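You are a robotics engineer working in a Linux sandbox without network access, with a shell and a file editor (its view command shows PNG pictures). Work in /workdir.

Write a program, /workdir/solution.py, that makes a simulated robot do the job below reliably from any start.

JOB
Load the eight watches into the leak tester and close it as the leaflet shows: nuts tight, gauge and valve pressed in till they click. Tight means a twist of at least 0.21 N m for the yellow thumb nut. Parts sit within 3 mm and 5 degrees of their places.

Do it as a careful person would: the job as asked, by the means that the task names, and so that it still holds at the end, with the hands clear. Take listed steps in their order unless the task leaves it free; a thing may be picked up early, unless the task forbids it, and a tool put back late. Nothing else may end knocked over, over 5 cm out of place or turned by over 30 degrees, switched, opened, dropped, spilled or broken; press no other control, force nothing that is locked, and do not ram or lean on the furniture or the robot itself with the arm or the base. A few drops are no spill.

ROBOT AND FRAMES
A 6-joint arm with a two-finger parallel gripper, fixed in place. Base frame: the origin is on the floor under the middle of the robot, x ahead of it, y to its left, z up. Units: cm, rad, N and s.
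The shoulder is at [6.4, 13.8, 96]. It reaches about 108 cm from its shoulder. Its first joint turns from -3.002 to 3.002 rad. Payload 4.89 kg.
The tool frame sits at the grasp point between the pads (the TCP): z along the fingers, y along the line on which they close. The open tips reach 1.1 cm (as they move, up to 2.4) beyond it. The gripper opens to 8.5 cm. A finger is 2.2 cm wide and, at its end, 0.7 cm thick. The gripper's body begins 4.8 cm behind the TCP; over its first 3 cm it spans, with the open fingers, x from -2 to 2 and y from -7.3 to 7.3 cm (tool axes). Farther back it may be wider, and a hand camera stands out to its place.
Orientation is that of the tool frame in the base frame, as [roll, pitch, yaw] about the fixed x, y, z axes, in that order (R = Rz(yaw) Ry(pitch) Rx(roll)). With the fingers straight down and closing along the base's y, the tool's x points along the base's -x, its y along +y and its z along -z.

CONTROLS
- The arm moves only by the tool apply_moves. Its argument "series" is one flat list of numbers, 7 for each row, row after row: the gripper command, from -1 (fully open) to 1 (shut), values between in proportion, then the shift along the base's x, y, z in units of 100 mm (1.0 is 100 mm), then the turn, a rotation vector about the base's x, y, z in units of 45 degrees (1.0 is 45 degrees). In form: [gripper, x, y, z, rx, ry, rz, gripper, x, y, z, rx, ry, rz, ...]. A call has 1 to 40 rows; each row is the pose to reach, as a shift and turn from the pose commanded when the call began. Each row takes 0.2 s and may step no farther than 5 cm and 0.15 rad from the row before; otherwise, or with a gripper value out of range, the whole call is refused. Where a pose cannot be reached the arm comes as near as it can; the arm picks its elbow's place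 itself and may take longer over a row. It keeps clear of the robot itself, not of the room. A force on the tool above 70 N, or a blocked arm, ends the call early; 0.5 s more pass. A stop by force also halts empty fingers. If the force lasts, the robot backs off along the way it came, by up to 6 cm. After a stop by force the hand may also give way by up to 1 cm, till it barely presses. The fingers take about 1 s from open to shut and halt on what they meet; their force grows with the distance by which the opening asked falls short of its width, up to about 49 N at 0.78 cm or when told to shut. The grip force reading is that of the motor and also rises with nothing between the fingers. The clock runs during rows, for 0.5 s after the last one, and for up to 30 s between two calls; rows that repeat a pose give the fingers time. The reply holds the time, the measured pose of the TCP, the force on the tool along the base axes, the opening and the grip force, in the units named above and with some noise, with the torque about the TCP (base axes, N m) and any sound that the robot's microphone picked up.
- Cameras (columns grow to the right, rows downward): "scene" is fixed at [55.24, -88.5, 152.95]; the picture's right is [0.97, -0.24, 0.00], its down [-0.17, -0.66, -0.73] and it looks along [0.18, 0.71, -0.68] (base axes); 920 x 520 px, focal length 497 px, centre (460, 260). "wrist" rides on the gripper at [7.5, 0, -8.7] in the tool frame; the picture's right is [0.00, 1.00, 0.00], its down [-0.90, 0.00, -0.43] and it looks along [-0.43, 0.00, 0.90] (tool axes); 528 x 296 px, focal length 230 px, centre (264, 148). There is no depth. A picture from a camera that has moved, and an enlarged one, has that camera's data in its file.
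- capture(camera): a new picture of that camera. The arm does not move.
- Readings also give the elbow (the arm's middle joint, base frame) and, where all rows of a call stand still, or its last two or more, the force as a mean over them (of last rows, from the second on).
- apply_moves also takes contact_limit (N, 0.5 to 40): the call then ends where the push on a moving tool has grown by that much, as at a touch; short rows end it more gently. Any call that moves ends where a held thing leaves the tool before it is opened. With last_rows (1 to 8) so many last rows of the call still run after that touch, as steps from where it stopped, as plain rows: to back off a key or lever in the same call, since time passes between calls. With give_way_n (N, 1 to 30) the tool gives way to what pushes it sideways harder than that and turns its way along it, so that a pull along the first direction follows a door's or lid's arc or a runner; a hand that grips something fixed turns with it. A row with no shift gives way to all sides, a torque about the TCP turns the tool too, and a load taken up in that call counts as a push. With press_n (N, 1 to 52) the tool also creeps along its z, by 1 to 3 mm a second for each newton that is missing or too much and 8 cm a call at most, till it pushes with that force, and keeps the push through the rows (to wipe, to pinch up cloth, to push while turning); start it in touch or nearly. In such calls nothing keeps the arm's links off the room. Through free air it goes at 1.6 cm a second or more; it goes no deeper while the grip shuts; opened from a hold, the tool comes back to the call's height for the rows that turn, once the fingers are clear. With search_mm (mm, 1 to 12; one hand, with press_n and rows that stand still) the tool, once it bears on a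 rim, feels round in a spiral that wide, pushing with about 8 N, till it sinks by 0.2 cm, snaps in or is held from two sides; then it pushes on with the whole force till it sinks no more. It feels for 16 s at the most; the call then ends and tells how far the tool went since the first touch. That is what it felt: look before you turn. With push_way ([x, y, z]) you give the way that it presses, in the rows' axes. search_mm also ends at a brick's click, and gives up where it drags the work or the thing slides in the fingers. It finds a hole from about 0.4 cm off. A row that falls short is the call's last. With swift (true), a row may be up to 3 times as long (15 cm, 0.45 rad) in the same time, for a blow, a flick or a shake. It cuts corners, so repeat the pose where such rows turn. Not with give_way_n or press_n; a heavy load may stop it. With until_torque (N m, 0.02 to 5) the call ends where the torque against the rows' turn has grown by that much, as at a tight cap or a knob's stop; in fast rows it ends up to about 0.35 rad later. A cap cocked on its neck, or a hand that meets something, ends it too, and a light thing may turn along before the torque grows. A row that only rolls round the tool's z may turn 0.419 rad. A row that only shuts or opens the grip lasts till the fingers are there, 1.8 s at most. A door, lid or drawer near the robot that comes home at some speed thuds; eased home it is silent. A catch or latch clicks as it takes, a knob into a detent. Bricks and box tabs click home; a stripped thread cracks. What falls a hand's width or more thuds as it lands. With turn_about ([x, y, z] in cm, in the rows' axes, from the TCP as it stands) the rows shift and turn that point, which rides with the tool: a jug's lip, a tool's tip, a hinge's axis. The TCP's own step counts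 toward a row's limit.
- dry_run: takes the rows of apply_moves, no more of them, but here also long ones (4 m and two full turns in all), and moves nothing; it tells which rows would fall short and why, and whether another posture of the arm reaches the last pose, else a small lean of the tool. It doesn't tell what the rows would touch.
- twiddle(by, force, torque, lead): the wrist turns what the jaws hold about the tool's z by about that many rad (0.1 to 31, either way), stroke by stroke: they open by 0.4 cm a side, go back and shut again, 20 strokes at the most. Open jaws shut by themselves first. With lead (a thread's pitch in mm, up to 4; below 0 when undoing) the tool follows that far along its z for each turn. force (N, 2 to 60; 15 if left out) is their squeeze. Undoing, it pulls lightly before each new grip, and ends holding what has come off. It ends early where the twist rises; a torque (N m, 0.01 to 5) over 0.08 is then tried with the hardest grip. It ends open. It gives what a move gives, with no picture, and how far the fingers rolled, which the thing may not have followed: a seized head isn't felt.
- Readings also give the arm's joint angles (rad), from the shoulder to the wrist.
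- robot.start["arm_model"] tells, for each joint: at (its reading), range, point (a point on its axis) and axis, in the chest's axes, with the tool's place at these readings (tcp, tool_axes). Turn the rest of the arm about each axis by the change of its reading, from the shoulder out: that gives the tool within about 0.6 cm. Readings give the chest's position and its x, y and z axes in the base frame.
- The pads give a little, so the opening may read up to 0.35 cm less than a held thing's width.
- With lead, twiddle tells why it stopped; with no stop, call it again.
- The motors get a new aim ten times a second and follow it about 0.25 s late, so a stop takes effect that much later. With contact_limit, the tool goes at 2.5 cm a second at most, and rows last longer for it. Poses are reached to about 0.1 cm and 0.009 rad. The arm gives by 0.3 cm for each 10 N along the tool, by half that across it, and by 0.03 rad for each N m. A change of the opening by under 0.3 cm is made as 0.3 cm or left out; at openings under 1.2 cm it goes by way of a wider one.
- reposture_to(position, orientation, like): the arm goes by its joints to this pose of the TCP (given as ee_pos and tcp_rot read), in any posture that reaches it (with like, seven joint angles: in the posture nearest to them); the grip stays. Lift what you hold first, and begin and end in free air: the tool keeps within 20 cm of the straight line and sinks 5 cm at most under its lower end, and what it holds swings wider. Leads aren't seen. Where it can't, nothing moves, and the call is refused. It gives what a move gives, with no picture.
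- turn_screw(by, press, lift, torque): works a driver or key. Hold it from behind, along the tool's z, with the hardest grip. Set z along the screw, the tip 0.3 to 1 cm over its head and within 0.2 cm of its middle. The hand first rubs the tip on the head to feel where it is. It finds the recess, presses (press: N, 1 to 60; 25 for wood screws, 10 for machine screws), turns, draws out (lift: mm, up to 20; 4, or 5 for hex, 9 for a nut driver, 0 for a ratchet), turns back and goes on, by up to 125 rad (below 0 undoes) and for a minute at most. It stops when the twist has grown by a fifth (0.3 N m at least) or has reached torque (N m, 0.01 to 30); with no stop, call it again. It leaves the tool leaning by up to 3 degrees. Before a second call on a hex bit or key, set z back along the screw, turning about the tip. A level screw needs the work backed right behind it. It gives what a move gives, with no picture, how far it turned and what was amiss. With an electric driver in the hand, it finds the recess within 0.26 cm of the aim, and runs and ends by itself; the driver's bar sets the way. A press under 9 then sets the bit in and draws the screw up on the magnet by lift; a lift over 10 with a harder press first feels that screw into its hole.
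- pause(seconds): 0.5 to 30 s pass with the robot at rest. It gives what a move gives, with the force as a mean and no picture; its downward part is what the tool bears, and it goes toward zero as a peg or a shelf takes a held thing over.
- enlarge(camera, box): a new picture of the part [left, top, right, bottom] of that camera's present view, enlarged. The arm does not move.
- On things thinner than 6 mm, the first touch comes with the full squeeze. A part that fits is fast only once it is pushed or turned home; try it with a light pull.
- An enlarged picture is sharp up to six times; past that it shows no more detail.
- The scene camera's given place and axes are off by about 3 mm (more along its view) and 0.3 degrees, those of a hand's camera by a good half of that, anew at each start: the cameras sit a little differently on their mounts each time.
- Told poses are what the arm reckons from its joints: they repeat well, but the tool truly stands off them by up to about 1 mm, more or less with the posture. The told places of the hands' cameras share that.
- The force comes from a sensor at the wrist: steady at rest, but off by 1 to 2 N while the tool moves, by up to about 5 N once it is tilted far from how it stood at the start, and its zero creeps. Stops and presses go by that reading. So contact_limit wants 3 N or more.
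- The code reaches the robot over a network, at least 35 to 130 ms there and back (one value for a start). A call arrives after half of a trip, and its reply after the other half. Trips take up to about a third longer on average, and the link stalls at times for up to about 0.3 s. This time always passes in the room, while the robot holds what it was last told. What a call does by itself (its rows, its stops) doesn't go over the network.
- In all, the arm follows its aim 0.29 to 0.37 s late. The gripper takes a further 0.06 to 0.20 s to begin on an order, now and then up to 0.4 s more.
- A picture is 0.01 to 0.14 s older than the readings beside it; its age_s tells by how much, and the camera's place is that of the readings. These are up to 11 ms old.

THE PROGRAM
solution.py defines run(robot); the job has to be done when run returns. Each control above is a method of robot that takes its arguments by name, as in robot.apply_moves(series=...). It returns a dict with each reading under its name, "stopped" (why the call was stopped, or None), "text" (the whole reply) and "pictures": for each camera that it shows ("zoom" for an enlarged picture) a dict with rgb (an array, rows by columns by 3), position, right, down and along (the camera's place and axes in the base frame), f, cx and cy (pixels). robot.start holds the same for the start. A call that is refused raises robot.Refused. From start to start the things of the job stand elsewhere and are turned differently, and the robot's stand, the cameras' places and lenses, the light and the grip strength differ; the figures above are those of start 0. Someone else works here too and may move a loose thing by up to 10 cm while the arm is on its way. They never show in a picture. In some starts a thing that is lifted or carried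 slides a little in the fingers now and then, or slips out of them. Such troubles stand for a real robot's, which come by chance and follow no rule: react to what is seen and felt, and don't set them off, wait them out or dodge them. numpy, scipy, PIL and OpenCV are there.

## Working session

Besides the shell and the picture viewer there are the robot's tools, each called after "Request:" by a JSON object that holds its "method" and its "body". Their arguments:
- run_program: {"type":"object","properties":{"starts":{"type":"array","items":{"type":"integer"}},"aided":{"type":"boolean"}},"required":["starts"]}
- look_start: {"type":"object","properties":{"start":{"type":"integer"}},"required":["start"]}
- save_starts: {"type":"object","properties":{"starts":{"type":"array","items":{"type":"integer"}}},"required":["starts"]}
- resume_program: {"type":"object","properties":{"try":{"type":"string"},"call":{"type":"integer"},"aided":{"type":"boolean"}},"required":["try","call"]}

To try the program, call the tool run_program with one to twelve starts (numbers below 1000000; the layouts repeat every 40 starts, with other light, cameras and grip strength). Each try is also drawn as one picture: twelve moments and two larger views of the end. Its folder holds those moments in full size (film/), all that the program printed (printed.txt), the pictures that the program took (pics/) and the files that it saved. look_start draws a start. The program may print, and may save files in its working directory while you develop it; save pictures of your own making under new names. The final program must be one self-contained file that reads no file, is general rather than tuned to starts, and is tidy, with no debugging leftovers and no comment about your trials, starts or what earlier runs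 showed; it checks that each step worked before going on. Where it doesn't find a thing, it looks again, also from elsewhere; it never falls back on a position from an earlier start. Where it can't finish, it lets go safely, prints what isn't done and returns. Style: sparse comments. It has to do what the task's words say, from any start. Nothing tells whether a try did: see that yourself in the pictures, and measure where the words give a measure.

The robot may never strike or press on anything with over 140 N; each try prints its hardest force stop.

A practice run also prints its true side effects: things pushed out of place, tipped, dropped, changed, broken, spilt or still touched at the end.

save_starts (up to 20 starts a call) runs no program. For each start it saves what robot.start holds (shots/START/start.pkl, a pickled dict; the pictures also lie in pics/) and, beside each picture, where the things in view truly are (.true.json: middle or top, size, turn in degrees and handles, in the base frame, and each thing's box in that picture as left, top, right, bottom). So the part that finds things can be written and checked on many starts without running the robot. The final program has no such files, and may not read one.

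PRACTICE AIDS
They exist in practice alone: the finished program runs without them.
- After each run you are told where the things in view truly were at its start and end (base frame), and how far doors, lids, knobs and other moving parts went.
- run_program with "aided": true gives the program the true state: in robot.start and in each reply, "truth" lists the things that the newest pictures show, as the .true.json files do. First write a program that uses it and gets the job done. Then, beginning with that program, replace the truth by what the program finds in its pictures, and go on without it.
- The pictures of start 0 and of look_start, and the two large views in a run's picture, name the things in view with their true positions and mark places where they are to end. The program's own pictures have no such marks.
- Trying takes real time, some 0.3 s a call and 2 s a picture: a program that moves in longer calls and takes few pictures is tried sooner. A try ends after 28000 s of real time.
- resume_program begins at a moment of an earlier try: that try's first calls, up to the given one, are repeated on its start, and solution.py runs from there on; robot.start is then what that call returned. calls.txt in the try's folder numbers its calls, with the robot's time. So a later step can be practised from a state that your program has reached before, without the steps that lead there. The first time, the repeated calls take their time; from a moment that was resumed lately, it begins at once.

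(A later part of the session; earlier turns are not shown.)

Request:
{"method": "run_program", "body": {"starts": [401,405,406,414,418,419,421,424,425,426,427,429]}}

```text
start 401: the program ran to its end; ended at 2404 s after 955 calls; force stops 0; side effects: none; picture: runs/050_start401/film.png
truly, at the start (base frame, cm): red sealing ring middle [91.2, 28.4, 75.5], turned 10.0 degrees; clear pressure barrel middle [98.4, 8.4, 77.5], turned -96.0 degrees; blue pressure lid middle [94.8, -52.0, 75.7], turned -83.0 degrees; carousel disc middle [70.6, 28.4, 74.8], turned 8.0 degrees; orange spacer middle [82.6, 4.5, 74.6], turned -83.0 degrees; sealed grey watch middle [72.7, -29.8, 74.5], turned -94.0 degrees; sealed grey watch middle [68.3, -39.1, 74.5], turned -115.0 degrees; sealed grey watch middle [65.0, -56.8, 74.5], turned 76.0 degrees; sealed grey watch middle [66.5, -47.5, 74.5], turned 91.0 degrees; carousel disc middle [71.2, 9.0, 74.8], turned 158.0 degrees; orange spacer middle [68.8, -6.4, 74.6], turned 84.0 degrees; sealed grey watch middle [77.2, -57.1, 74.5], turned 155.0 degrees; sealed grey watch middle [74.4, -36.6, 74.5], turned -88.0 degrees; sealed grey watch middle [75.9, -68.8, 74.5], turned -70.0 degrees; sealed grey watch middle [77.4, -49.9, 74.5], turned -71.0 degrees; yellow thumb nut middle [75.8, -42.9, 74.9], turned -61.0 degrees
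truly, at the end (base frame, cm): red sealing ring middle [86.1, -13.5, 75.8], turned -21.0 degrees; clear pressure barrel middle [86.0, -13.5, 79.6], turned -142.0 degrees; blue pressure lid middle [87.6, -13.5, 84.3], turned -90.0 degrees; carousel disc middle [86.1, -13.6, 77.6], turned 0.0 degrees; sealed grey watch middle [86.1, -9.6, 77.7], turned 90.0 degrees; carousel disc middle [86.0, -13.6, 80.4], turned -179.0 degrees; sealed grey watch middle [85.9, -9.7, 80.5], turned 91.0 degrees; yellow thumb nut middle [81.4, -5.5, 84.8], turned -61.0 degrees; yellow thumb nut middle [95.2, -13.5, 84.8], turned -53.0 degrees; yellow thumb nut middle [81.4, -21.5, 84.8], turned -54.0 degrees; pressure gauge middle [81.8, -44.7, 75.8], turned -179.0 degrees; red relief valve middle [84.0, -36.0, 74.9], turned -24.0 degrees; fitting holder middle [67.5, -19.5, 74.9], turned -90.0 degrees; leaflet middle [121.5, -13.5, 87.3], turned -90.0 degrees
Stopped: the valve could not be fitted. Not done: valve, gauge.

start 405: the program ran to its end; ended at 1638 s after 590 calls; force stops 0; side effects: none; picture: runs/050_start405/film.png
truly, at the start (base frame, cm): red sealing ring middle [87.1, 31.7, 75.5], turned 7.0 degrees; clear pressure barrel middle [91.3, 7.6, 77.5], turned 112.0 degrees; blue pressure lid middle [90.4, -36.6, 75.7], turned -14.0 degrees; carousel disc middle [67.4, 25.0, 74.8], turned -108.0 degrees; orange spacer middle [62.5, 10.4, 74.6], turned -21.0 degrees; sealed grey watch middle [63.3, -28.1, 74.5], turned -81.0 degrees; sealed grey watch middle [63.4, -35.4, 74.5], turned -113.0 degrees; sealed grey watch middle [62.4, -43.8, 74.5], turned -115.0 degrees; sealed grey watch middle [63.5, -53.1, 74.5], turned -80.0 degrees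; carousel disc middle [73.1, 7.9, 74.8], turned 88.0 degrees; orange spacer middle [60.4, 5.7, 74.6], turned 175.0 degrees; sealed grey watch middle [71.5, -35.2, 74.5], turned 71.0 degrees; sealed grey watch middle [62.7, -9.6, 74.5], turned -37.0 degrees; sealed grey watch middle [70.1, -42.1, 74.5], turned -68.0 degrees; sealed grey watch middle [71.6, -53.3, 74.5], turned -61.0 degrees; yellow thumb nut middle [89.0, -53.6, 74.9], turned 52.0 degrees
truly, at the end (base frame, cm): red sealing ring middle [81.1, -13.4, 75.8], turned -23.0 degrees; clear pressure barrel middle [81.1, -13.5, 79.6], turned 101.0 degrees; blue pressure lid middle [80.2, -12.2, 84.3], turned 30.0 degrees; carousel disc middle [81.0, -13.5, 77.6], turned -90.0 degrees; carousel disc middle [81.0, -13.6, 80.4], turned 91.0 degrees; yellow thumb nut middle [90.2, -13.5, 84.8], turned 82.0 degrees; yellow thumb nut middle [76.4, -5.5, 84.8], turned -20.0 degrees; yellow thumb nut middle [76.4, -21.5, 84.8], turned 124.0 degrees; pressure gauge middle [81.0, -13.5, 86.9], turned -60.0 degrees; red relief valve middle [71.2, -22.0, 77.9], turned 136.0 degrees; fitting holder middle [62.5, -19.5, 74.9], turned -90.0 degrees; leaflet middle [115.4, -17.0, 87.3], turned -91.0 degrees

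start 406: the program ran to its end; ended at 1615 s after 604 calls; force stops 0; side effects: none; picture: runs/050_start406/film.png
truly, at the start (base frame, cm): red sealing ring middle [86.9, 24.5, 75.5], turned 1.0 degrees; clear pressure barrel middle [81.0, 1.7, 77.5], turned 2.0 degrees; blue pressure lid middle [85.6, -48.7, 75.7], turned 92.0 degrees; carousel disc middle [65.5, 24.5, 74.8], turned -176.0 degrees; orange spacer middle [61.1, -7.7, 74.6], turned 6.0 degrees; sealed grey watch middle [53.4, -34.3, 74.5], turned 88.0 degrees; sealed grey watch middle [55.6, -44.1, 74.5], turned -109.0 degrees; sealed grey watch middle [58.4, -68.0, 74.5], turned -86.0 degrees; sealed grey watch middle [74.3, -63.0, 74.5], turned 74.0 degrees; carousel disc middle [61.6, 4.9, 74.8], turned 69.0 degrees; orange spacer middle [58.6, -12.9, 74.6], turned -41.0 degrees; sealed grey watch middle [70.2, -33.7, 74.5], turned -106.0 degrees; sealed grey watch middle [63.4, -40.1, 74.5], turned -88.0 degrees; sealed grey watch middle [58.4, -62.0, 74.5], turned -173.0 degrees; sealed grey watch middle [70.3, -53.4, 74.5], turned -65.0 degrees; yellow thumb nut middle [65.6, -65.0, 74.9], turned -104.0 degrees
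truly, at the end (base frame, cm): red sealing ring middle [76.0, -18.4, 75.8], turned -28.0 degrees; clear pressure barrel middle [76.0, -18.5, 79.6], turned -13.0 degrees; blue pressure lid middle [75.2, -19.9, 84.3], turned 150.0 degrees; carousel disc middle [76.1, -18.5, 77.6], turned 180.0 degrees; sealed grey watch middle [72.2, -18.4, 77.7], turned 179.0 degrees; carousel disc middle [76.0, -18.5, 80.4], turned 88.0 degrees; sealed grey watch middle [72.0, -18.3, 80.5], turned 178.0 degrees; yellow thumb nut middle [71.4, -10.5, 84.8], turned -72.0 degrees; yellow thumb nut middle [71.4, -26.5, 84.8], turned 42.0 degrees; yellow thumb nut middle [85.2, -18.5, 84.8], turned -23.0 degrees; pressure gauge middle [76.0, -18.6, 86.9], turned 93.0 degrees; red relief valve middle [66.2, -27.0, 77.9], turned 164.0 degrees; fitting holder middle [57.5, -24.5, 74.9], turned -90.0 degrees; leaflet middle [104.3, -11.9, 87.3], turned -97.0 degrees

start 414: the program ran to its end; ended at 1448 s after 517 calls; force stops 0; side effects: none; picture: runs/050_start414/film.png
truly, at the start (base frame, cm): red sealing ring middle [78.9, 41.0, 75.5], turned 5.0 degrees; clear pressure barrel middle [78.2, 16.5, 77.5], turned -116.0 degrees; blue pressure lid middle [80.9, -26.7, 75.7], turned 81.0 degrees; carousel disc middle [60.5, 37.6, 74.8], turned -96.0 degrees; orange spacer middle [58.9, -17.6, 74.6], turned 88.0 degrees; sealed grey watch middle [50.5, -27.8, 74.5], turned -73.0 degrees; sealed grey watch middle [71.9, -60.4, 74.5], turned 14.0 degrees; sealed grey watch middle [56.9, -47.2, 74.5], turned -2.0 degrees; sealed grey watch middle [53.5, -37.1, 74.5], turned -96.0 degrees; carousel disc middle [52.6, 19.7, 74.8], turned -88.0 degrees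; orange spacer middle [51.7, 4.5, 74.6], turned 80.0 degrees; sealed grey watch middle [61.9, -30.8, 74.5], turned -107.0 degrees; sealed grey watch middle [51.3, -47.7, 74.5], turned -11.0 degrees; sealed grey watch middle [65.3, -23.6, 74.5], turned 139.0 degrees; sealed grey watch middle [66.5, -39.2, 74.5], turned -88.0 degrees; yellow thumb nut middle [72.5, -43.4, 74.9], turned 152.0 degrees
truly, at the end (base frame, cm): red sealing ring middle [71.1, -3.4, 75.8], turned -31.0 degrees; clear pressure barrel middle [71.0, -3.5, 79.6], turned -136.0 degrees; blue pressure lid middle [70.3, -4.9, 84.3], turned 150.0 degrees; carousel disc middle [71.0, -3.5, 77.6], turned -90.0 degrees; carousel disc middle [71.1, -3.5, 80.4], turned -90.0 degrees; yellow thumb nut middle [66.4, 4.5, 84.8], turned -156.0 degrees; yellow thumb nut middle [66.4, -11.5, 84.8], turned 94.0 degrees; yellow thumb nut middle [80.2, -3.5, 84.8], turned 130.0 degrees; pressure gauge middle [71.0, -3.6, 86.9], turned 95.0 degrees; red relief valve middle [61.2, -12.0, 77.9], turned 156.0 degrees; fitting holder middle [52.3, -8.9, 74.9], turned -93.0 degrees; leaflet middle [104.7, 1.5, 87.3], turned -91.0 degrees

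start 418: the program ran to its end; ended at 1583 s after 580 calls; force stops 0; side effects: none; picture: runs/050_start418/film.png
truly, at the start (base frame, cm): red sealing ring middle [83.1, 30.0, 75.5], turned -29.0 degrees; clear pressure barrel middle [86.7, 7.1, 77.5], turned -95.0 degrees; blue pressure lid middle [83.2, -47.1, 75.7], turned 3.0 degrees; carousel disc middle [62.7, 27.1, 74.8], turned -90.0 degrees; orange spacer middle [60.5, -8.3, 74.6], turned 68.0 degrees; sealed grey watch middle [55.9, -33.3, 74.5], turned 148.0 degrees; sealed grey watch middle [78.9, -70.7, 74.5], turned 128.0 degrees; sealed grey watch middle [58.9, -58.0, 74.5], turned -86.0 degrees; sealed grey watch middle [57.2, -50.5, 74.5], turned -98.0 degrees; carousel disc middle [58.9, 11.1, 74.8], turned -166.0 degrees; orange spacer middle [71.1, -29.3, 74.6], turned -173.0 degrees; sealed grey watch middle [83.9, -30.3, 74.5], turned 159.0 degrees; sealed grey watch middle [76.1, -31.6, 74.5], turned 10.0 degrees; sealed grey watch middle [68.4, -44.0, 74.5], turned -71.0 degrees; sealed grey watch middle [67.5, -53.2, 74.5], turned -82.0 degrees; yellow thumb nut middle [55.6, -69.1, 74.9], turned -38.0 degrees
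truly, at the end (base frame, cm): red sealing ring middle [76.0, -13.4, 75.8], turned -56.0 degrees; clear pressure barrel middle [76.0, -13.5, 79.6], turned -112.0 degrees; blue pressure lid middle [75.2, -12.1, 84.3], turned 30.0 degrees; carousel disc middle [76.0, -13.5, 77.6], turned -90.0 degrees; carousel disc middle [76.0, -13.5, 80.4], turned -178.0 degrees; yellow thumb nut middle [71.4, -5.5, 84.8], turned -17.0 degrees; yellow thumb nut middle [85.2, -13.5, 84.8], turned -135.0 degrees; yellow thumb nut middle [71.4, -21.5, 84.8], turned 143.0 degrees; pressure gauge middle [76.0, -13.5, 86.9], turned 34.0 degrees; red relief valve middle [66.2, -22.0, 77.9], turned 146.0 degrees; fitting holder middle [57.5, -19.5, 74.9], turned -90.0 degrees; leaflet middle [107.6, -16.5, 87.3], turned -89.0 degrees

start 419: the program ran to its end; ended at 1509 s after 490 calls; force stops 0; side effects: none; picture: runs/050_start419/film.png
truly, at the start (base frame, cm): red sealing ring middle [89.1, -17.3, 75.5], turned -55.0 degrees; clear pressure barrel middle [75.0, -39.4, 77.5], turned 63.0 degrees; blue pressure lid middle [41.8, -70.6, 75.7], turned 104.0 degrees; carousel disc middle [72.6, -6.5, 74.8], turned -120.0 degrees; orange spacer middle [43.6, -27.0, 74.6], turned -73.0 degrees; sealed grey watch middle [22.2, -52.8, 74.5], turned -130.0 degrees; sealed grey watch middle [26.7, -58.7, 74.5], turned -48.0 degrees; sealed grey watch middle [19.0, -72.7, 74.5], turned 158.0 degrees; sealed grey watch middle [1.8, -67.3, 74.5], turned 118.0 degrees; carousel disc middle [60.8, -20.0, 74.8], turned -158.0 degrees; orange spacer middle [47.0, -23.5, 74.6], turned -120.0 degrees; sealed grey watch middle [33.0, -46.7, 74.5], turned -138.0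 degrees; sealed grey watch middle [15.8, -65.8, 74.5], turned -131.0 degrees; sealed grey watch middle [32.1, -55.4, 74.5], turned 111.0 degrees; sealed grey watch middle [20.1, -61.3, 74.5], turned -156.0 degrees; yellow thumb nut middle [7.6, -71.7, 74.9], turned 8.0 degrees
truly, at the end (base frame, cm): red sealing ring middle [54.9, -45.6, 75.8], turned -95.0 degrees; clear pressure barrel middle [54.8, -45.6, 79.6], turned 33.0 degrees; blue pressure lid middle [53.3, -46.0, 84.3], turned 105.0 degrees; carousel disc middle [54.8, -45.6, 77.6], turned -135.0 degrees; sealed grey watch middle [52.1, -42.8, 77.7], turned 135.0 degrees; carousel disc middle [54.9, -45.6, 80.4], turned -134.0 degrees; yellow thumb nut middle [57.2, -36.7, 84.8], turned -8.0 degrees; yellow thumb nut middle [45.9, -48.0, 84.8], turned -148.0 degrees; yellow thumb nut middle [61.3, -52.1, 84.8], turned 108.0 degrees; pressure gauge middle [54.8, -45.6, 86.9], turned 26.0 degrees; red relief valve middle [41.9, -44.7, 77.9], turned 120.0 degrees; fitting holder middle [37.5, -36.8, 74.9], turned -135.0 degrees; leaflet middle [76.1, -70.7, 87.3], turned -135.0 degrees

start 421: the program ran to its end; ended at 1484 s after 531 calls; force stops 0; side effects: none; picture: runs/050_start421/film.png
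truly, at the start (base frame, cm): red sealing ring middle [78.6, 34.4, 75.5], turned 34.0 degrees; clear pressure barrel middle [75.9, 11.6, 77.5], turned -168.0 degrees; blue pressure lid middle [77.6, -30.6, 75.7], turned 66.0 degrees; carousel disc middle [57.2, 42.0, 74.8], turned -121.0 degrees; orange spacer middle [49.9, -1.3, 74.6], turned -67.0 degrees; sealed grey watch middle [50.9, -23.4, 74.5], turned -173.0 degrees; sealed grey watch middle [57.8, -37.6, 74.5], turned 16.0 degrees; sealed grey watch middle [77.6, -57.5, 74.5], turned -136.0 degrees; sealed grey watch middle [50.5, -47.3, 74.5], turned -117.0 degrees; carousel disc middle [58.4, 24.1, 74.8], turned 92.0 degrees; orange spacer middle [61.7, 5.6, 74.6], turned -105.0 degrees; sealed grey watch middle [50.9, -31.8, 74.5], turned -50.0 degrees; sealed grey watch middle [59.7, -29.6, 74.5], turned -93.0 degrees; sealed grey watch middle [56.3, -52.2, 74.5], turned 180.0 degrees; sealed grey watch middle [60.3, -44.3, 74.5], turned -94.0 degrees; yellow thumb nut middle [52.0, -60.2, 74.9], turned -90.0 degrees
truly, at the end (base frame, cm): red sealing ring middle [71.0, -8.4, 75.8], turned 4.0 degrees; clear pressure barrel middle [71.0, -8.5, 79.6], turned -175.0 degrees; blue pressure lid middle [70.2, -7.2, 84.3], turned 30.0 degrees; carousel disc middle [71.0, -8.5, 80.4], turned -180.0 degrees; sealed grey watch middle [71.1, -4.6, 80.5], turned 90.0 degrees; sealed grey watch middle [67.1, -8.5, 80.5], turned 179.0 degrees; carousel disc middle [71.0, -8.5, 77.6], turned 90.0 degrees; sealed grey watch middle [67.2, -8.6, 77.7], turned -180.0 degrees; sealed grey watch middle [71.0, -4.6, 77.8], turned 90.0 degrees; yellow thumb nut middle [66.4, -16.5, 84.8], turned -83.0 degrees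; yellow thumb nut middle [80.2, -8.5, 84.8], turned -78.0 degrees; yellow thumb nut middle [66.4, -0.5, 84.8], turned 167.0 degrees; pressure gauge middle [71.0, -8.5, 86.9], turned 138.0 degrees; red relief valve middle [61.2, -17.0, 77.9], turned -129.0 degrees; fitting holder middle [51.6, -14.2, 74.9], turned -97.0 degrees; leaflet middle [102.7, -5.4, 87.3], turned -90.0 degrees

start 424: the program ran to its end; ended at 1480 s after 527 calls; force stops 0; side effects: none; picture: runs/050_start424/film.png
truly, at the start (base frame, cm): red sealing ring middle [88.8, -23.2, 75.5], turned -35.0 degrees; clear pressure barrel middle [75.1, -43.4, 77.5], turned 30.0 degrees; blue pressure lid middle [41.4, -77.2, 75.7], turned -177.0 degrees; carousel disc middle [72.5, -12.4, 74.8], turned -161.0 degrees; orange spacer middle [48.2, -40.2, 74.6], turned 57.0 degrees; sealed grey watch middle [25.8, -56.0, 74.5], turned -42.0 degrees; sealed grey watch middle [15.5, -65.2, 74.5], turned -116.0 degrees; sealed grey watch middle [20.3, -59.1, 74.5], turned -153.0 degrees; sealed grey watch middle [5.9, -80.3, 74.5], turned -50.0 degrees; carousel disc middle [60.9, -26.7, 74.8], turned -26.0 degrees; orange spacer middle [50.3, -35.9, 74.6], turned 139.0 degrees; sealed grey watch middle [29.8, -51.2, 74.5], turned -127.0 degrees; sealed grey watch middle [30.3, -60.8, 74.5], turned -137.0 degrees; sealed grey watch middle [26.1, -64.7, 74.5], turned -150.0 degrees; sealed grey watch middle [17.6, -72.3, 74.5], turned -157.0 degrees; yellow thumb nut middle [14.2, -85.6, 74.9], turned 116.0 degrees
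truly, at the end (base frame, cm): red sealing ring middle [54.9, -52.6, 75.8], turned -69.0 degrees; clear pressure barrel middle [54.8, -52.7, 79.6], turned 16.0 degrees; blue pressure lid middle [55.9, -53.7, 84.3], turned -135.0 degrees; carousel disc middle [54.8, -52.7, 77.6], turned 135.0 degrees; sealed grey watch middle [52.0, -55.5, 77.7], turned -135.0 degrees; carousel disc middle [54.8, -52.7, 80.4], turned -41.0 degrees; yellow thumb nut middle [57.2, -43.8, 84.8], turned 158.0 degrees; yellow thumb nut middle [61.3, -59.2, 84.8], turned -154.0 degrees; yellow thumb nut middle [45.9, -55.1, 84.8], turned -55.0 degrees; pressure gauge middle [54.8, -52.6, 86.9], turned -87.0 degrees; red relief valve middle [41.9, -51.8, 77.9], turned 124.0 degrees; fitting holder middle [37.5, -43.8, 74.9], turned -135.0 degrees; leaflet middle [78.6, -77.7, 87.3], turned -135.0 degrees

start 425: the program ran to its end; ended at 1565 s after 558 calls; force stops 0; side effects: none; picture: runs/050_start425/film.png
truly, at the start (base frame, cm): red sealing ring middle [96.4, 28.8, 75.5], turned 25.0 degrees; clear pressure barrel middle [87.0, 5.1, 77.6], turned -27.0 degrees; blue pressure lid middle [85.5, -44.3, 75.7], turned 21.0 degrees; carousel disc middle [69.3, 29.8, 74.8], turned -73.0 degrees; orange spacer middle [60.9, -1.6, 74.6], turned -134.0 degrees; sealed grey watch middle [66.2, -37.0, 74.5], turned -16.0 degrees; sealed grey watch middle [77.3, -28.0, 74.5], turned 41.0 degrees; sealed grey watch middle [61.7, -47.1, 74.5], turned -102.0 degrees; sealed grey watch middle [60.7, -53.6, 74.5], turned 175.0 degrees; carousel disc middle [67.5, 9.9, 74.8], turned -77.0 degrees; orange spacer middle [63.4, -10.8, 74.6], turned 134.0 degrees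; sealed grey watch middle [60.6, -30.8, 74.5], turned -160.0 degrees; sealed grey watch middle [60.5, -65.4, 74.5], turned -70.0 degrees; sealed grey watch middle [86.4, -62.8, 74.5], turned -165.0 degrees; sealed grey watch middle [68.0, -47.4, 74.5], turned -90.0 degrees; yellow thumb nut middle [69.4, -64.5, 74.9], turned -84.0 degrees
truly, at the end (base frame, cm): red sealing ring middle [81.1, -13.6, 75.8], turned 41.0 degrees; clear pressure barrel middle [81.0, -13.5, 79.6], turned -41.0 degrees; blue pressure lid middle [80.3, -12.2, 84.3], turned 30.0 degrees; carousel disc middle [81.0, -13.5, 77.6], turned -90.0 degrees; sealed grey watch middle [77.1, -13.5, 77.7], turned -180.0 degrees; sealed grey watch middle [77.2, -13.5, 80.5], turned 179.0 degrees; carousel disc middle [81.0, -13.5, 80.4], turned -91.0 degrees; sealed grey watch middle [81.0, -9.6, 77.7], turned 90.0 degrees; yellow thumb nut middle [90.2, -13.5, 84.8], turned -50.0 degrees; yellow thumb nut middle [76.4, -21.5, 84.8], turned -38.0 degrees; yellow thumb nut middle [76.4, -5.5, 84.8], turned -104.0 degrees; pressure gauge middle [81.1, -13.5, 86.9], turned -105.0 degrees; red relief valve middle [71.3, -22.0, 77.9], turned 162.0 degrees; fitting holder middle [62.5, -19.5, 74.9], turned -90.0 degrees; leaflet middle [112.1, -6.3, 87.3], turned -86.0 degrees
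A lid slipped out of the fingers.
A lid slipped out of the fingers.

start 426: the program ran to its end; ended at 1518 s after 552 calls; force stops 0; side effects: none; picture: runs/050_start426/film.png
truly, at the start (base frame, cm): red sealing ring middle [77.2, 36.5, 75.5], turned 1.0 degrees; clear pressure barrel middle [77.1, 15.2, 77.5], turned 91.0 degrees; blue pressure lid middle [75.0, -27.3, 75.7], turned 67.0 degrees; carousel disc middle [57.2, 38.6, 74.8], turned 158.0 degrees; orange spacer middle [64.3, 25.0, 74.6], turned 150.0 degrees; sealed grey watch middle [53.7, -23.6, 74.5], turned 3.0 degrees; sealed grey watch middle [55.7, -30.4, 74.5], turned -93.0 degrees; sealed grey watch middle [57.1, -38.1, 74.5], turned -123.0 degrees; sealed grey watch middle [66.0, -59.9, 74.5], turned -98.0 degrees; carousel disc middle [59.6, 13.6, 74.8], turned -104.0 degrees; orange spacer middle [49.1, 1.5, 74.6], turned 179.0 degrees; sealed grey watch middle [59.3, -51.5, 74.5], turned -115.0 degrees; sealed grey watch middle [75.6, -45.9, 74.5], turned 167.0 degrees; sealed grey watch middle [67.2, -47.7, 74.5], turned 79.0 degrees; sealed grey watch middle [52.8, -44.3, 74.5], turned -95.0 degrees; yellow thumb nut middle [51.0, -62.1, 74.9], turned 131.0 degrees
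truly, at the end (base frame, cm): red sealing ring middle [71.0, -8.6, 75.8], turned 121.0 degrees; clear pressure barrel middle [71.0, -8.5, 79.6], turned 66.0 degrees; blue pressure lid middle [70.3, -7.2, 84.3], turned 30.0 degrees; carousel disc middle [71.0, -8.5, 77.6], turned 90.0 degrees; sealed grey watch middle [71.0, -4.7, 80.5], turned 91.0 degrees; sealed grey watch middle [67.2, -8.7, 80.5], turned -179.0 degrees; sealed grey watch middle [67.1, -8.5, 77.7], turned 180.0 degrees; carousel disc middle [71.0, -8.5, 80.4], turned -89.0 degrees; sealed grey watch middle [71.1, -4.6, 77.7], turned 89.0 degrees; yellow thumb nut middle [66.4, -0.5, 84.8], turned 173.0 degrees; yellow thumb nut middle [66.4, -16.5, 84.8], turned 40.0 degrees; yellow thumb nut middle [80.2, -8.5, 84.8], turned 174.0 degrees; pressure gauge middle [71.0, -8.5, 86.9], turned 17.0 degrees; red relief valve middle [61.2, -17.0, 77.9], turned 162.0 degrees; fitting holder middle [52.5, -14.5, 74.9], turned -90.0 degrees; leaflet middle [102.9, 4.1, 87.3], turned -80.0 degrees

start 427: the program ran to its end; ended at 1896 s after 721 calls; force stops 0; side effects: none; picture: runs/050_start427/film.png
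truly, at the start (base frame, cm): red sealing ring middle [97.6, 37.6, 75.5], turned 10.0 degrees; clear pressure barrel middle [97.8, 15.4, 77.5], turned -151.0 degrees; blue pressure lid middle [94.0, -23.2, 75.7], turned 89.0 degrees; carousel disc middle [72.3, 42.2, 74.8], turned 33.0 degrees; orange spacer middle [72.5, 7.2, 74.6], turned -173.0 degrees; sealed grey watch middle [71.2, -1.0, 74.5], turned 111.0 degrees; sealed grey watch middle [73.8, -33.0, 74.5], turned -74.0 degrees; sealed grey watch middle [68.7, -20.8, 74.5], turned 164.0 degrees; sealed grey watch middle [88.7, -37.7, 74.5], turned 86.0 degrees; carousel disc middle [70.0, 19.3, 74.8], turned -6.0 degrees; orange spacer middle [81.9, 15.9, 74.6], turned -109.0 degrees; sealed grey watch middle [67.0, -29.5, 74.5], turned -22.0 degrees; sealed grey watch middle [78.5, -26.6, 74.5], turned -87.0 degrees; sealed grey watch middle [84.8, -45.1, 74.5], turned 107.0 degrees; sealed grey watch middle [71.4, -43.3, 74.5], turned -102.0 degrees; yellow thumb nut middle [65.8, -48.9, 74.9], turned -148.0 degrees
truly, at the end (base frame, cm): red sealing ring middle [86.0, -3.4, 75.8], turned 3.0 degrees; clear pressure barrel middle [86.0, -3.5, 79.6], turned -137.0 degrees; blue pressure lid middle [85.3, -4.9, 84.3], turned 150.0 degrees; carousel disc middle [86.0, -3.5, 77.6], turned 0.0 degrees; carousel disc middle [86.0, -3.5, 80.4], turned -1.0 degrees; yellow thumb nut middle [81.4, 4.5, 84.8], turned -112.0 degrees; yellow thumb nut middle [81.4, -11.5, 84.8], turned -85.0 degrees; yellow thumb nut middle [95.2, -3.5, 84.8], turned 113.0 degrees; pressure gauge middle [86.1, -3.5, 86.9], turned 156.0 degrees; red relief valve middle [76.3, -12.0, 77.9], turned 174.0 degrees; fitting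 holder middle [67.5, -9.5, 74.9], turned -90.0 degrees; leaflet middle [120.3, -5.5, 87.3], turned -87.0 degrees
A watch slipped out of the fingers.
A watch slipped out of the fingers.
A nut slipped out of the fingers.

start 429: the program ran to its end; ended at 1379 s after 502 calls; force stops 0; side effects: none; picture: runs/050_start429/film.png
truly, at the start (base frame, cm): red sealing ring middle [78.4, 34.2, 75.5], turned 21.0 degrees; clear pressure barrel middle [82.8, 13.3, 77.5], turned 10.0 degrees; blue pressure lid middle [84.3, -42.7, 75.7], turned -26.0 degrees; carousel disc middle [57.8, 34.5, 74.8], turned 72.0 degrees; orange spacer middle [71.5, -25.2, 74.6], turned 111.0 degrees; sealed grey watch middle [64.4, -52.6, 74.5], turned 132.0 degrees; sealed grey watch middle [56.7, -28.7, 74.5], turned -59.0 degrees; sealed grey watch middle [62.5, -60.3, 74.5], turned -16.0 degrees; sealed grey watch middle [55.7, -43.3, 74.5], turned -137.0 degrees; carousel disc middle [62.0, 13.1, 74.8], turned 114.0 degrees; orange spacer middle [57.7, -5.5, 74.6], turned -77.0 degrees; sealed grey watch middle [65.2, -25.6, 74.5], turned -101.0 degrees; sealed grey watch middle [66.2, -32.6, 74.5], turned -85.0 degrees; sealed grey watch middle [64.5, -38.8, 74.5], turned -103.0 degrees; sealed grey watch middle [66.2, -44.7, 74.5], turned -85.0 degrees; yellow thumb nut middle [57.1, -51.6, 74.9], turned -72.0 degrees
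truly, at the end (base frame, cm): red sealing ring middle [76.0, -8.4, 75.8], turned -7.0 degrees; clear pressure barrel middle [76.0, -8.5, 79.6], turned -4.0 degrees; blue pressure lid middle [75.3, -7.2, 84.3], turned 30.0 degrees; carousel disc middle [76.1, -8.4, 77.6], turned 90.0 degrees; carousel disc middle [76.0, -8.5, 80.4], turned 91.0 degrees; sealed grey watch middle [76.1, -12.4, 80.5], turned -89.0 degrees; sealed grey watch middle [76.0, -12.3, 77.7], turned -90.0 degrees; yellow thumb nut middle [85.2, -8.5, 84.8], turned -21.0 degrees; yellow thumb nut middle [71.4, -16.5, 84.8], turned -8.0 degrees; yellow thumb nut middle [71.4, -0.5, 84.8], turned -67.0 degrees; pressure gauge middle [76.1, -8.5, 86.9], turned 121.0 degrees; red relief valve middle [66.2, -17.0, 77.9], turned 174.0 degrees; fitting holder middle [57.5, -14.5, 74.9], turned -90.0 degrees; leaflet middle [110.9, 0.3, 87.3], turned -89.0 degrees
```

```bash
cd /workdir; grep -v "^  move" runs/050_start401/log.txt | cut -c1-200 | sed -n '/===== valve/,$p' | grep -v "^$" | head -32
```

```text
===== valve call 471 time 1403.2 cpu 53
plan valve[85.74 -31.32 74.73 y102.0 t84.2] s0.69 c1.00 n121 RELAY tool [85.41 -29.80 76.74 y-77.8 t174.3] cost 0.66 0.8 goal [84.40 -37.84 74.65 y102.1 t82.8]
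close valve[85.81 -31.31 74.65 y104.0 t82.9] s0.80 c1.00 n102 was [85.74 -31.32 74.73 y102.0 t84.2]
close valve[85.80 -31.26 74.64 y103.9 t82.8] s0.88 c1.00 n114 was [85.81 -31.31 74.65 y104.0 t82.9]
closed 1.58 49.7
gripped valve[85.78 -31.18 74.70 y103.3 t83.6] s0.75 c1.00 n44 free [-0.00 0.00 -0.00 y-0.0 t0.0] in tool [-0.09 -0.00 -0.10 y0.3 t0.8]
forget gauge[81.93 -44.73 77.40 y-0.1 t179.3] s0.78 c1.00 n92
in hand valve[84.42 -37.79 87.88 y101.7 t82.4] s0.77 c1.00 n44 same 0.80 of 0.75 change [0.06 -0.01 0.03 y0.0 t0.4] 
lowered [-0.02 -0.00 -0.01 y-0.1 t0.2] [1.1, -0.1, 1.6]
SEARCH valve 1
changes []
forget gauge[82.11 -44.53 73.97 y0.0 t0.0] s0.41 c1.00 n96
INSPECT [ 83.6 -36.1  76.2] 1 valve[84.49 -37.95 74.57 y9.0 t82.0] s0.74 c1.00 n336 TRUTH []
plan valve[84.49 -37.95 74.57 y9.0 t82.0] s0.74 c1.00 n336 final tool [83.72 -34.28 76.78 y-78.2 t145.6] cost 2.03 0.8 goal [76.17 -21.94 75.98 y-135.3 t0.0]
close valve[84.47 -37.92 74.62 y9.3 t82.7] s0.90 c1.00 n89 was [84.49 -37.95 74.57 y9.0 t82.0]
BARRED stopped in row 7: the force on the tool changed by as much as was asked; the commanded pose now lies on the row's line, as far along as the tool got 0.41228196702397213 3.6
plan valve[84.47 -37.92 74.62 y9.3 t82.7] s0.74 c1.00 n336 RELAY tool [83.84 -34.91 76.59 y101.8 t180.0] cost 0.23 0.8 goal [84.39 -37.85 74.63 y9.4 t82.8]
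close valve[84.47 -37.94 74.67 y9.3 t82.9] s0.89 c1.00 n112 was [84.47 -37.92 74.62 y9.3 t82.7]
closed 1.95 49.7
gripped valve[84.47 -37.96 74.68 y9.1 t83.0] s0.95 c1.00 n64 free [0.00 -0.00 0.00 y-0.0 t0.0] in tool [0.06 -0.01 0.06 y0.4 t0.0]
in hand valve[84.39 -37.95 87.94 y9.2 t83.1] s0.91 c1.00 n64 same 0.94 of 0.95 change [-0.00 0.02 -0.02 y0.0 t0.1] 
lowered [0.04 -0.03 0.04 y0.0 t0.2] [0.9, -0.7, 1.5]
SEARCH valve 1
changes []
INSPECT [ 83.6 -36.   76.2] 1 valve[84.46 -37.80 74.56 y9.7 t82.1] s0.76 c1.00 n329 TRUTH []
plan valve[84.46 -37.80 74.56 y9.7 t82.1] s0.76 c1.00 n329 final tool [83.67 -34.13 76.75 y-77.9 t145.6] cost 2.15 0.8 goal [76.17 -21.94 75.98 y-135.3 t0.0]
close valve[84.43 -37.79 74.60 y9.7 t82.7] s0.90 c1.00 n89 was [84.46 -37.80 74.56 y9.7 t82.1]
BARRED stopped in row 7: the force on the tool changed by as much as was asked; the commanded pose now lies on the row's line, as far along as the tool got 0.4465080410103326 3.6
plan valve[84.43 -37.79 74.60 y9.7 t82.7] s0.76 c1.00 n329 RELAY tool [83.79 -34.78 76.57 y102.0 t180.0] cost 0.23 0.8 goal [84.39 -37.84 74.63 y9.8 t82.8]
close valve[84.44 -37.79 74.64 y9.8 t82.9] s0.88 c1.00 n112 was [84.43 -37.79 74.60 y9.7 t82.7]
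closed 1.95 49.9
gripped valve[84.43 -37.83 74.70 y9.3 t83.1] s0.95 c1.00 n64 free [0.00 -0.00 0.00 y0.0 t0.0] in tool [0.03 -0.01 0.01 y0.7 t0.1]
```

```bash
cd /workdir && cat src/5_plan.py
```

```text
# Width between the pads, height of the fingertips over the foot, distance from the axis, number of headings.
HOLDS = {"ring": (0.94, 0.08, 7.28, 24), "barrel": (0.61, 5.3, 7.145, 24), "disc": (2.4, 0.85, 0, 4),
         "watch": (3.9, 0.2, 0, 2), "spacer": (2.4, 0.25, 0, 12), "lid": (3.0, 1.5, 0, 12),
         "nut": (2.9, 0.55, 0, 14), "gauge": (4.4, 2.0, 0, 12), "valve": (2.0, 2.2, 0, 12)}
LEANS = (0.0, 0.15, 0.3, 0.45, 0.6, 0.75, 0.9)
# The tilts at which a part may be set down, best first. From the small ones it tips upright.
RESTS = {"watch": (0.0, 0.5, 1.1, PI / 2, PI), "nut": (0.0, 0.35, PI / 2, PI), "spacer": (0.0, 0.7, PI / 2),
         "valve": (LYING["valve"][0][0], PI), "gauge": (LYING["gauge"][0][0], 0.0, PI / 2, PI)}


class Grip:
    """A way to hold a part: the tool's pose in the part's frame, the part's width, and a cost."""

    def __init__(self, tool, width, cost):
        self.tool, self.width, self.cost = tool, width, cost

    def before(self, part, distance):
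        """A tool pose on the way in to a part; a barrel on its side is entered through its open end."""
        pick = part.pose @ self.tool
        endwise = part.kind == "barrel" and tilt_of(part.pose) > 0.7
        return pick @ frame(-UP * 1.4 * distance) if endwise else above(pick, distance)

    def like(self, other):
        _, across, along = (self.tool[:3, :3] * other.tool[:3, :3]).sum(0)
        return abs(across) > 0.93 and along > 0.96 and np.linalg.norm((self.tool - other.tool)[:3, 3]) < 0.6


def pinch(spot, yaw, lean, width):
    """The tool with the lowest corner of its pads at the height of a spot and the pads over it."""
    R = pointing(yaw, lean)
    tip = spot + heading(yaw) * 1.1 * np.cos(lean) * np.clip(lean / 0.8, -1, 1) + UP * 1.1 * abs(np.sin(lean))
    return frame(tip - R[:, 2] * tip_reach(width), R)


def upright_across(axis):
    return unit(UP - axis * axis[2])


def above(pick, height):
    """A pose on the way down to a pick, along which the fingers pass the part."""
    return shifted(pick, upright_across(pick[:3, 1]) * height)


def lying_grips(kind, pose, final):
    found, stem = [], bearing(-pose[:3, 2])
    spots = ((3.1, 2.0), (1.45, 1.6), (3.9, 2.0), (-0.2, 0.9)) if kind == "valve" else ((2.8, 4.4), (3.2, 4.4))
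    for rank, (along, width) in enumerate(spots[:1] if final else spots):
        middle = carry(pose, UP * along)
        for lean in np.arange(-0.6, 0.9, 0.1):
            rest = abs(tilt_of(pose) - lean)
            depth = 0.5 + 0.11 * along if kind == "valve" else 0.9 + 0.6 * abs(np.sin(lean)) - 0.3 * rank
            for side in (1, -1) if rest < 0.87 or not final else ():
                tool = pinch(middle - UP * depth, stem + (side < 0) * PI, side * lean, width)
                cost = 0.5 * abs(lean) + (1.2 * rest if final else 0.3 * rank) + 0.1 * (side * lean > 0)
                found.append(Grip(inverse(pose) @ tool, width, cost))
    if kind == "valve" and not final:
        for yaw, aside, lean in product((stem + PI / 2, stem - PI / 2), (0.0, 0.8, -0.8), (0.0, 0.4, -0.4)):
            tool = pinch(carry(pose, UP * 1.9) + heading(yaw) * aside - UP * 0.7, yaw, lean, 3.8)
            found.append(Grip(inverse(pose) @ tool, 3.8, 1.2 + 0.3 * abs(aside) + abs(lean)))
    return found


def standing_grips(kind, final):
    width, low, radius, count = HOLDS[kind]
    if not final and kind in ("watch", "disc"):
        count *= 2
    if not final and kind in ("watch", "spacer", "nut"):
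        low = 0.15
    leans = LEANS if not final else LEANS[:5] if kind in ("lid", "gauge", "valve") else LEANS[:1]
    lifts = (0.0, {"ring": 0.15, "watch": 0.27}[kind]) if kind in ("ring", "watch") else (0.0,)
    found, both_ways = [], {side * lean for lean in leans for side in (1, -1)}
    for lean, k, offset, lift in product(both_ways, range(count), {radius, -radius}, lifts):
        yaw, across = k * 2 * PI / count, 3.3 if kind == "watch" and count == 4 and k % 2 else width
        tool = pinch(heading(yaw + PI / 2) * offset + UP * (low + lift), yaw, lean, across)
        found.append(Grip(tool, across, 2 * abs(lean) + 0.1 * (lean < 0) + 0.2 * (across != width) + 1.5 * (lift > 0)))
    return found


def tumbled_grips(kind, pose):
    shape, R, found = SHAPES[kind], pose[:3, :3], []
    pinches = [(R[:, 2], shape.height / 2, shape.height, 1.0)]
    if kind == "watch":
        pinches += [(R[:, 1], 0.55, 3.9, 0.0), (R[:, 0], 0.55, 3.3, 0.5)]
    else:
        level = unit(np.cross(UP + [1e-6, 0, 0], R[:, 2]))
        pinches += [(turned(R[:, 2] * a) @ level, WAISTS[kind], HOLDS[kind][0], 0.0) for a in np.arange(9) * PI / 9]
    for axis, height, width, cost in (p for p in pinches if abs(p[0][2]) < 0.7):
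        middle, up = carry(pose, UP * height), upright_across(axis)
        local = inverse(pose) @ frame(middle, np.column_stack([np.cross(axis, up), axis, up]))
        deepest = min(((middle - carry(pose, shape.cloud)) @ up).max() - 0.15, 0.9)
        asides = (0.0, 0.5, -0.5, 1.0, -1.0) if kind == "watch" else (0.0, 0.4, -0.4)
        depths = np.arange(deepest, -0.2, -0.28)
        for yaw, lean, depth, aside in product((0.0, PI), np.arange(-1.0, 0.9, 0.2), depths, asides):
            more = 0.5 * abs(lean) + 2 * abs(axis[2]) + 3 * (deepest - depth) + 1.2 * abs(aside)
            found.append(Grip(local @ pinch([aside, 0, -depth], yaw, lean, width), width, 0.8 + cost + more))
    return found


def grips(kind, pose, final):
    """The ways to take a part, cheapest first; by the final ones it can be fitted."""
    tilt, found = tilt_of(pose), []
    if kind in LYING and 0.4 < tilt < 1.75:
        found += lying_grips(kind, pose, final)
    elif tilt < 0.75 or kind in LARGE:
        found += standing_grips(kind, final)
    if kind in SMALL and not final:
        found += tumbled_grips(kind, pose)
    return sorted(found, key=lambda grip: grip.cost)


def rest_turn(kind, grip, tilt):
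    """How a held part is turned to be set down with a tilt, and how awkward that is for the hand."""
    a = np.arange(4) * PI / 2 if kind == "watch" else bearing(grip.tool[:3, 1]) + np.arange(24) * PI / 12
    up = (heading(a) * np.sin(tilt) + UP * np.cos(tilt)) @ grip.tool[:3, :3]
    lean = np.arctan2(-up[:, 0], -up[:, 2])
    foot = ((SHAPES[kind].hull - grip.tool[:3, 3]) @ grip.tool[:3, :3] @ up.T).min(0)
    tips = (hand_corners(grip.width)[[0, 4]] @ up.T).min((0, 1))
    possible = (lean > -1.1) & (lean < 0.92) & (abs(up[:, 1]) < 0.4) & (foot - tips < 0.25)
    cost = np.where(possible, 0.3 * abs(lean) + 3 * abs(up[:, 1]), np.inf)
    return turned(heading(a[cost.argmin()] - PI / 2) * tilt), cost.min()


def laid(kind, R, spot):
    shape = SHAPES[kind]
    return frame(spot - R[:, 2] * [1, 1, 0] * shape.height / 2 - UP * (shape.cloud @ R[2]).min(), R)


def distance_to_hand(T, width, points):
    local, boxes = (points - T[:3, 3]) @ T[:3, :3], hand_boxes(width)
    x, y, z = local.T
    local = local[(abs(y) < 9.0) & (abs(x) < np.where(z < -6.7, 11.0, 3.5)) & (z < 4.0), None]
    outside = np.maximum(np.maximum(boxes[:, 0] - local, local - boxes[:, 1]), 0)
    return np.sqrt((outside ** 2).sum(2).min(initial=2.25))


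@lru_cache(maxsize=None)
def hand_corners(width):
    return np.array([box_corners(box) for box in hand_boxes(width)])


def room(T, width, gap, points, floor):
    """The clearance of the hand coming down to a pose with a gap on either side of a part."""
    lowest = np.minimum(*(carry(T, hand_corners(w))[..., 2].min(1) for w in (width, width + 2 * gap)))
    tips, rest = lowest[[0, 1, 4, 5]].min(), np.delete(lowest, [0, 1, 4, 5]).min()
    if tips < floor + 0.02:
        return 0.0
    points = points[points[:, 2] > min(tips, rest - 1.0) - 0.02]
    clear, wide = rest - floor - 0.5, width + 2 * gap
    for height, opening in ((0, wide), (0, width), (1.2, wide), (2.5, wide), (6, wide)):
        if clear > 0:
            clear = min(clear, distance_to_hand(above(T, height), opening, points))
    return clear


def crown_in_view(T, points):
    """Whether the hand camera can see the near side of a watch that is taken with a tool pose."""
    sight = carry(T, np.linspace((2.1, -0.6, 1.0), (7.5, 0.0, -8.7), 24))
    return not len(points) or cKDTree(sight).query(points)[0].min() > 0.8


class Plan:
    def __init__(self, part, grip, gap, goal, cost, final):
        self.part, self.grip, self.gap, self.goal, self.cost, self.final = part, grip, gap, goal, cost, final


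class Planner:
    def __init__(self, arm, bench):
        self.arm, self.bench = arm, bench

    def arm_clear(self, T):
        under = self.arm.underside(T)
        if under[:, 2].min() > self.bench.z + 14:
            return True
        return (under[:, 2] > self.bench.relief()[cells_of(under, 2)] + 1.0).all()

    def pick_cost(self, pose, grip, points, barred=()):
        """The cost of a pick and the gap to leave at each finger."""
        T = pose @ grip.tool
        reached = tilt_of(T) > 2.0 and self.arm.reaches(T, 1.0) and self.arm.reaches(above(T, 4.0), 0.6)
        if reached and not any(map(grip.like, barred)):
            for gap in (0.8, 0.45, 0.25):
                clear = room(T, grip.width, gap, points, self.bench.z)
                if clear > min(0.3, 0.6 * gap) and self.arm_clear(T):
                    return 0.3 / clear + (0.8 - gap) + self.roll_cost(T), gap
        return np.inf, 0.0

    def roll_cost(self, T):
        roll = abs(self.arm.roll(T))
        return 0.04 * roll + max(0.0, roll - 2.7)

    def best_goal(self, kind, grip, goals, others=()):
        best = np.inf, None
        for goal in goals:
            T = (shifted(goal, UP * (BOSS_TOP - PLATE_TOP)) if kind == "ring" else goal) @ grip.tool
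            cost = self.roll_cost(T) + 0.2 * max(0.0, 3.0 - self.arm.spare(T))
            if cost + 0.2 < best[0] and self.arm.reaches(T, -3.0 if kind == "nut" else 1.0):
                points = self.bench.obstacles(goal[:3, 3], others)
                points = points[np.linalg.norm(points[:, :2] - goal[:2, 3], axis=1) > 0.8]
                clear = room(shifted(T, UP * 0.3 * (kind == "watch")), grip.width, 0.3, points, self.bench.z)
                if clear > 0.25 and cost + 0.3 / clear < best[0] and self.arm_clear(T):
                    best = cost + 0.3 / clear, goal
        return best

    def direct(self, part, goals, pose=None):
        pose, barred, best = (part.pose, part.barred, None) if pose is None else (pose, (), None)
        points = self.bench.obstacles(pose[:3, 3], self.bench.things(part))
        for grip in grips(part.kind, pose, True):
            if best and grip.cost + 0.4 >= best.cost:
                break
            if part.kind == "watch" and not crown_in_view(pose @ grip.tool, points):
                continue
            cost, gap = self.pick_cost(pose, grip, points, barred)
            if cost + grip.cost + 0.2 < (best.cost if best else np.inf):
                more, goal = self.best_goal(part.kind, grip, goals, self.bench.things(part))
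                if cost + grip.cost + more < (best.cost if best else np.inf):
                    best = Plan(part, grip, gap, goal, cost + grip.cost + more, True)
        return best

    def free_poses(self, part, grip, tilt):
        R, cost = rest_turn(part.kind, grip, tilt)
        facing = bearing((part.pose @ grip.tool)[:3, 1]) - bearing(R @ grip.tool[:3, 1])
        for spot in self.bench.free_spots(part, self.arm.hip)[:40] if np.isfinite(cost) else []:
            for turn in np.array([0, 1, -1, 2, -2, 3, -3, 4, -4, 5, -5, 6]) * PI / 6:
                pose = laid(part.kind, turned(UP * (facing + turn)) @ R, spot)
                if self.clear_for(Fit(part.kind, pose), grip, part):
                    yield pose

    def clear_for(self, part, grip, but=None):
        T = part.pose @ grip.tool
        if not (self.arm.reaches(T, 3.0) and self.arm_clear(T)):
            return False
        points = self.bench.obstacles(part.middle, self.bench.things(but), 35.0)
        free = np.linalg.norm((points - part.middle)[:, :2], axis=1) > SHAPES[part.kind].radius + 1.0
        return free.all() and room(T, grip.width, 0.8, points, self.bench.z - 0.3) > 0.8

    def leaned(self, goal, grip):
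        """A goal at the edge of the arm's reach, tipped just enough for the hand to get there."""
        axis = heading(bearing(goal[:3, 3] - self.arm.hip) - PI / 2)
        for lean in np.arange(0.0, 0.15, 0.005):
            T = about(goal[:3, 3], axis * lean) @ goal
            if self.arm.spare(shifted(T, UP * 1.5) @ grip.tool) > 0.4:
                break
        return T

    def picks(self, part, pose, tilt):
        """Cost, gap and grip of the picks from a pose after which a part can be set down with a tilt."""
        points = self.bench.obstacles(pose[:3, 3], self.bench.things(part), 35.0)
        choices = [(grip.cost + rest_turn(part.kind, grip, tilt)[1], grip) for grip in grips(part.kind, pose, False)]
        for cost, grip in sorted((c for c in choices if np.isfinite(c[0])), key=lambda c: c[0]):
            more, gap = self.pick_cost(pose, grip, points, part.barred if pose is part.pose else ())
            if np.isfinite(more):
                yield cost + more, gap, grip

    def indirect(self, part, goals):
        """A plan that lays a part down where it can be taken afresh, and nearer to upright if it has tumbled."""
        rests = RESTS.get(part.kind, (0.0,))
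        for rank, tilt in enumerate(rests):
            if rank and tilt > tilt_of(part.pose) + 0.8:
                break
            for cost, gap, grip in sorted(islice(self.picks(part, part.pose, tilt), 30), key=lambda c: c[0])[:5]:
                for pose in islice(self.free_poses(part, grip, tilt), 12 if rank else 30):
                    onward = (any(self.picks(part, pose, better)) for better in rests[:rank])
                    if not goals or self.direct(part, goals, pose) or any(onward):
                        return Plan(part, grip, gap, pose, cost, False)
        return None
```

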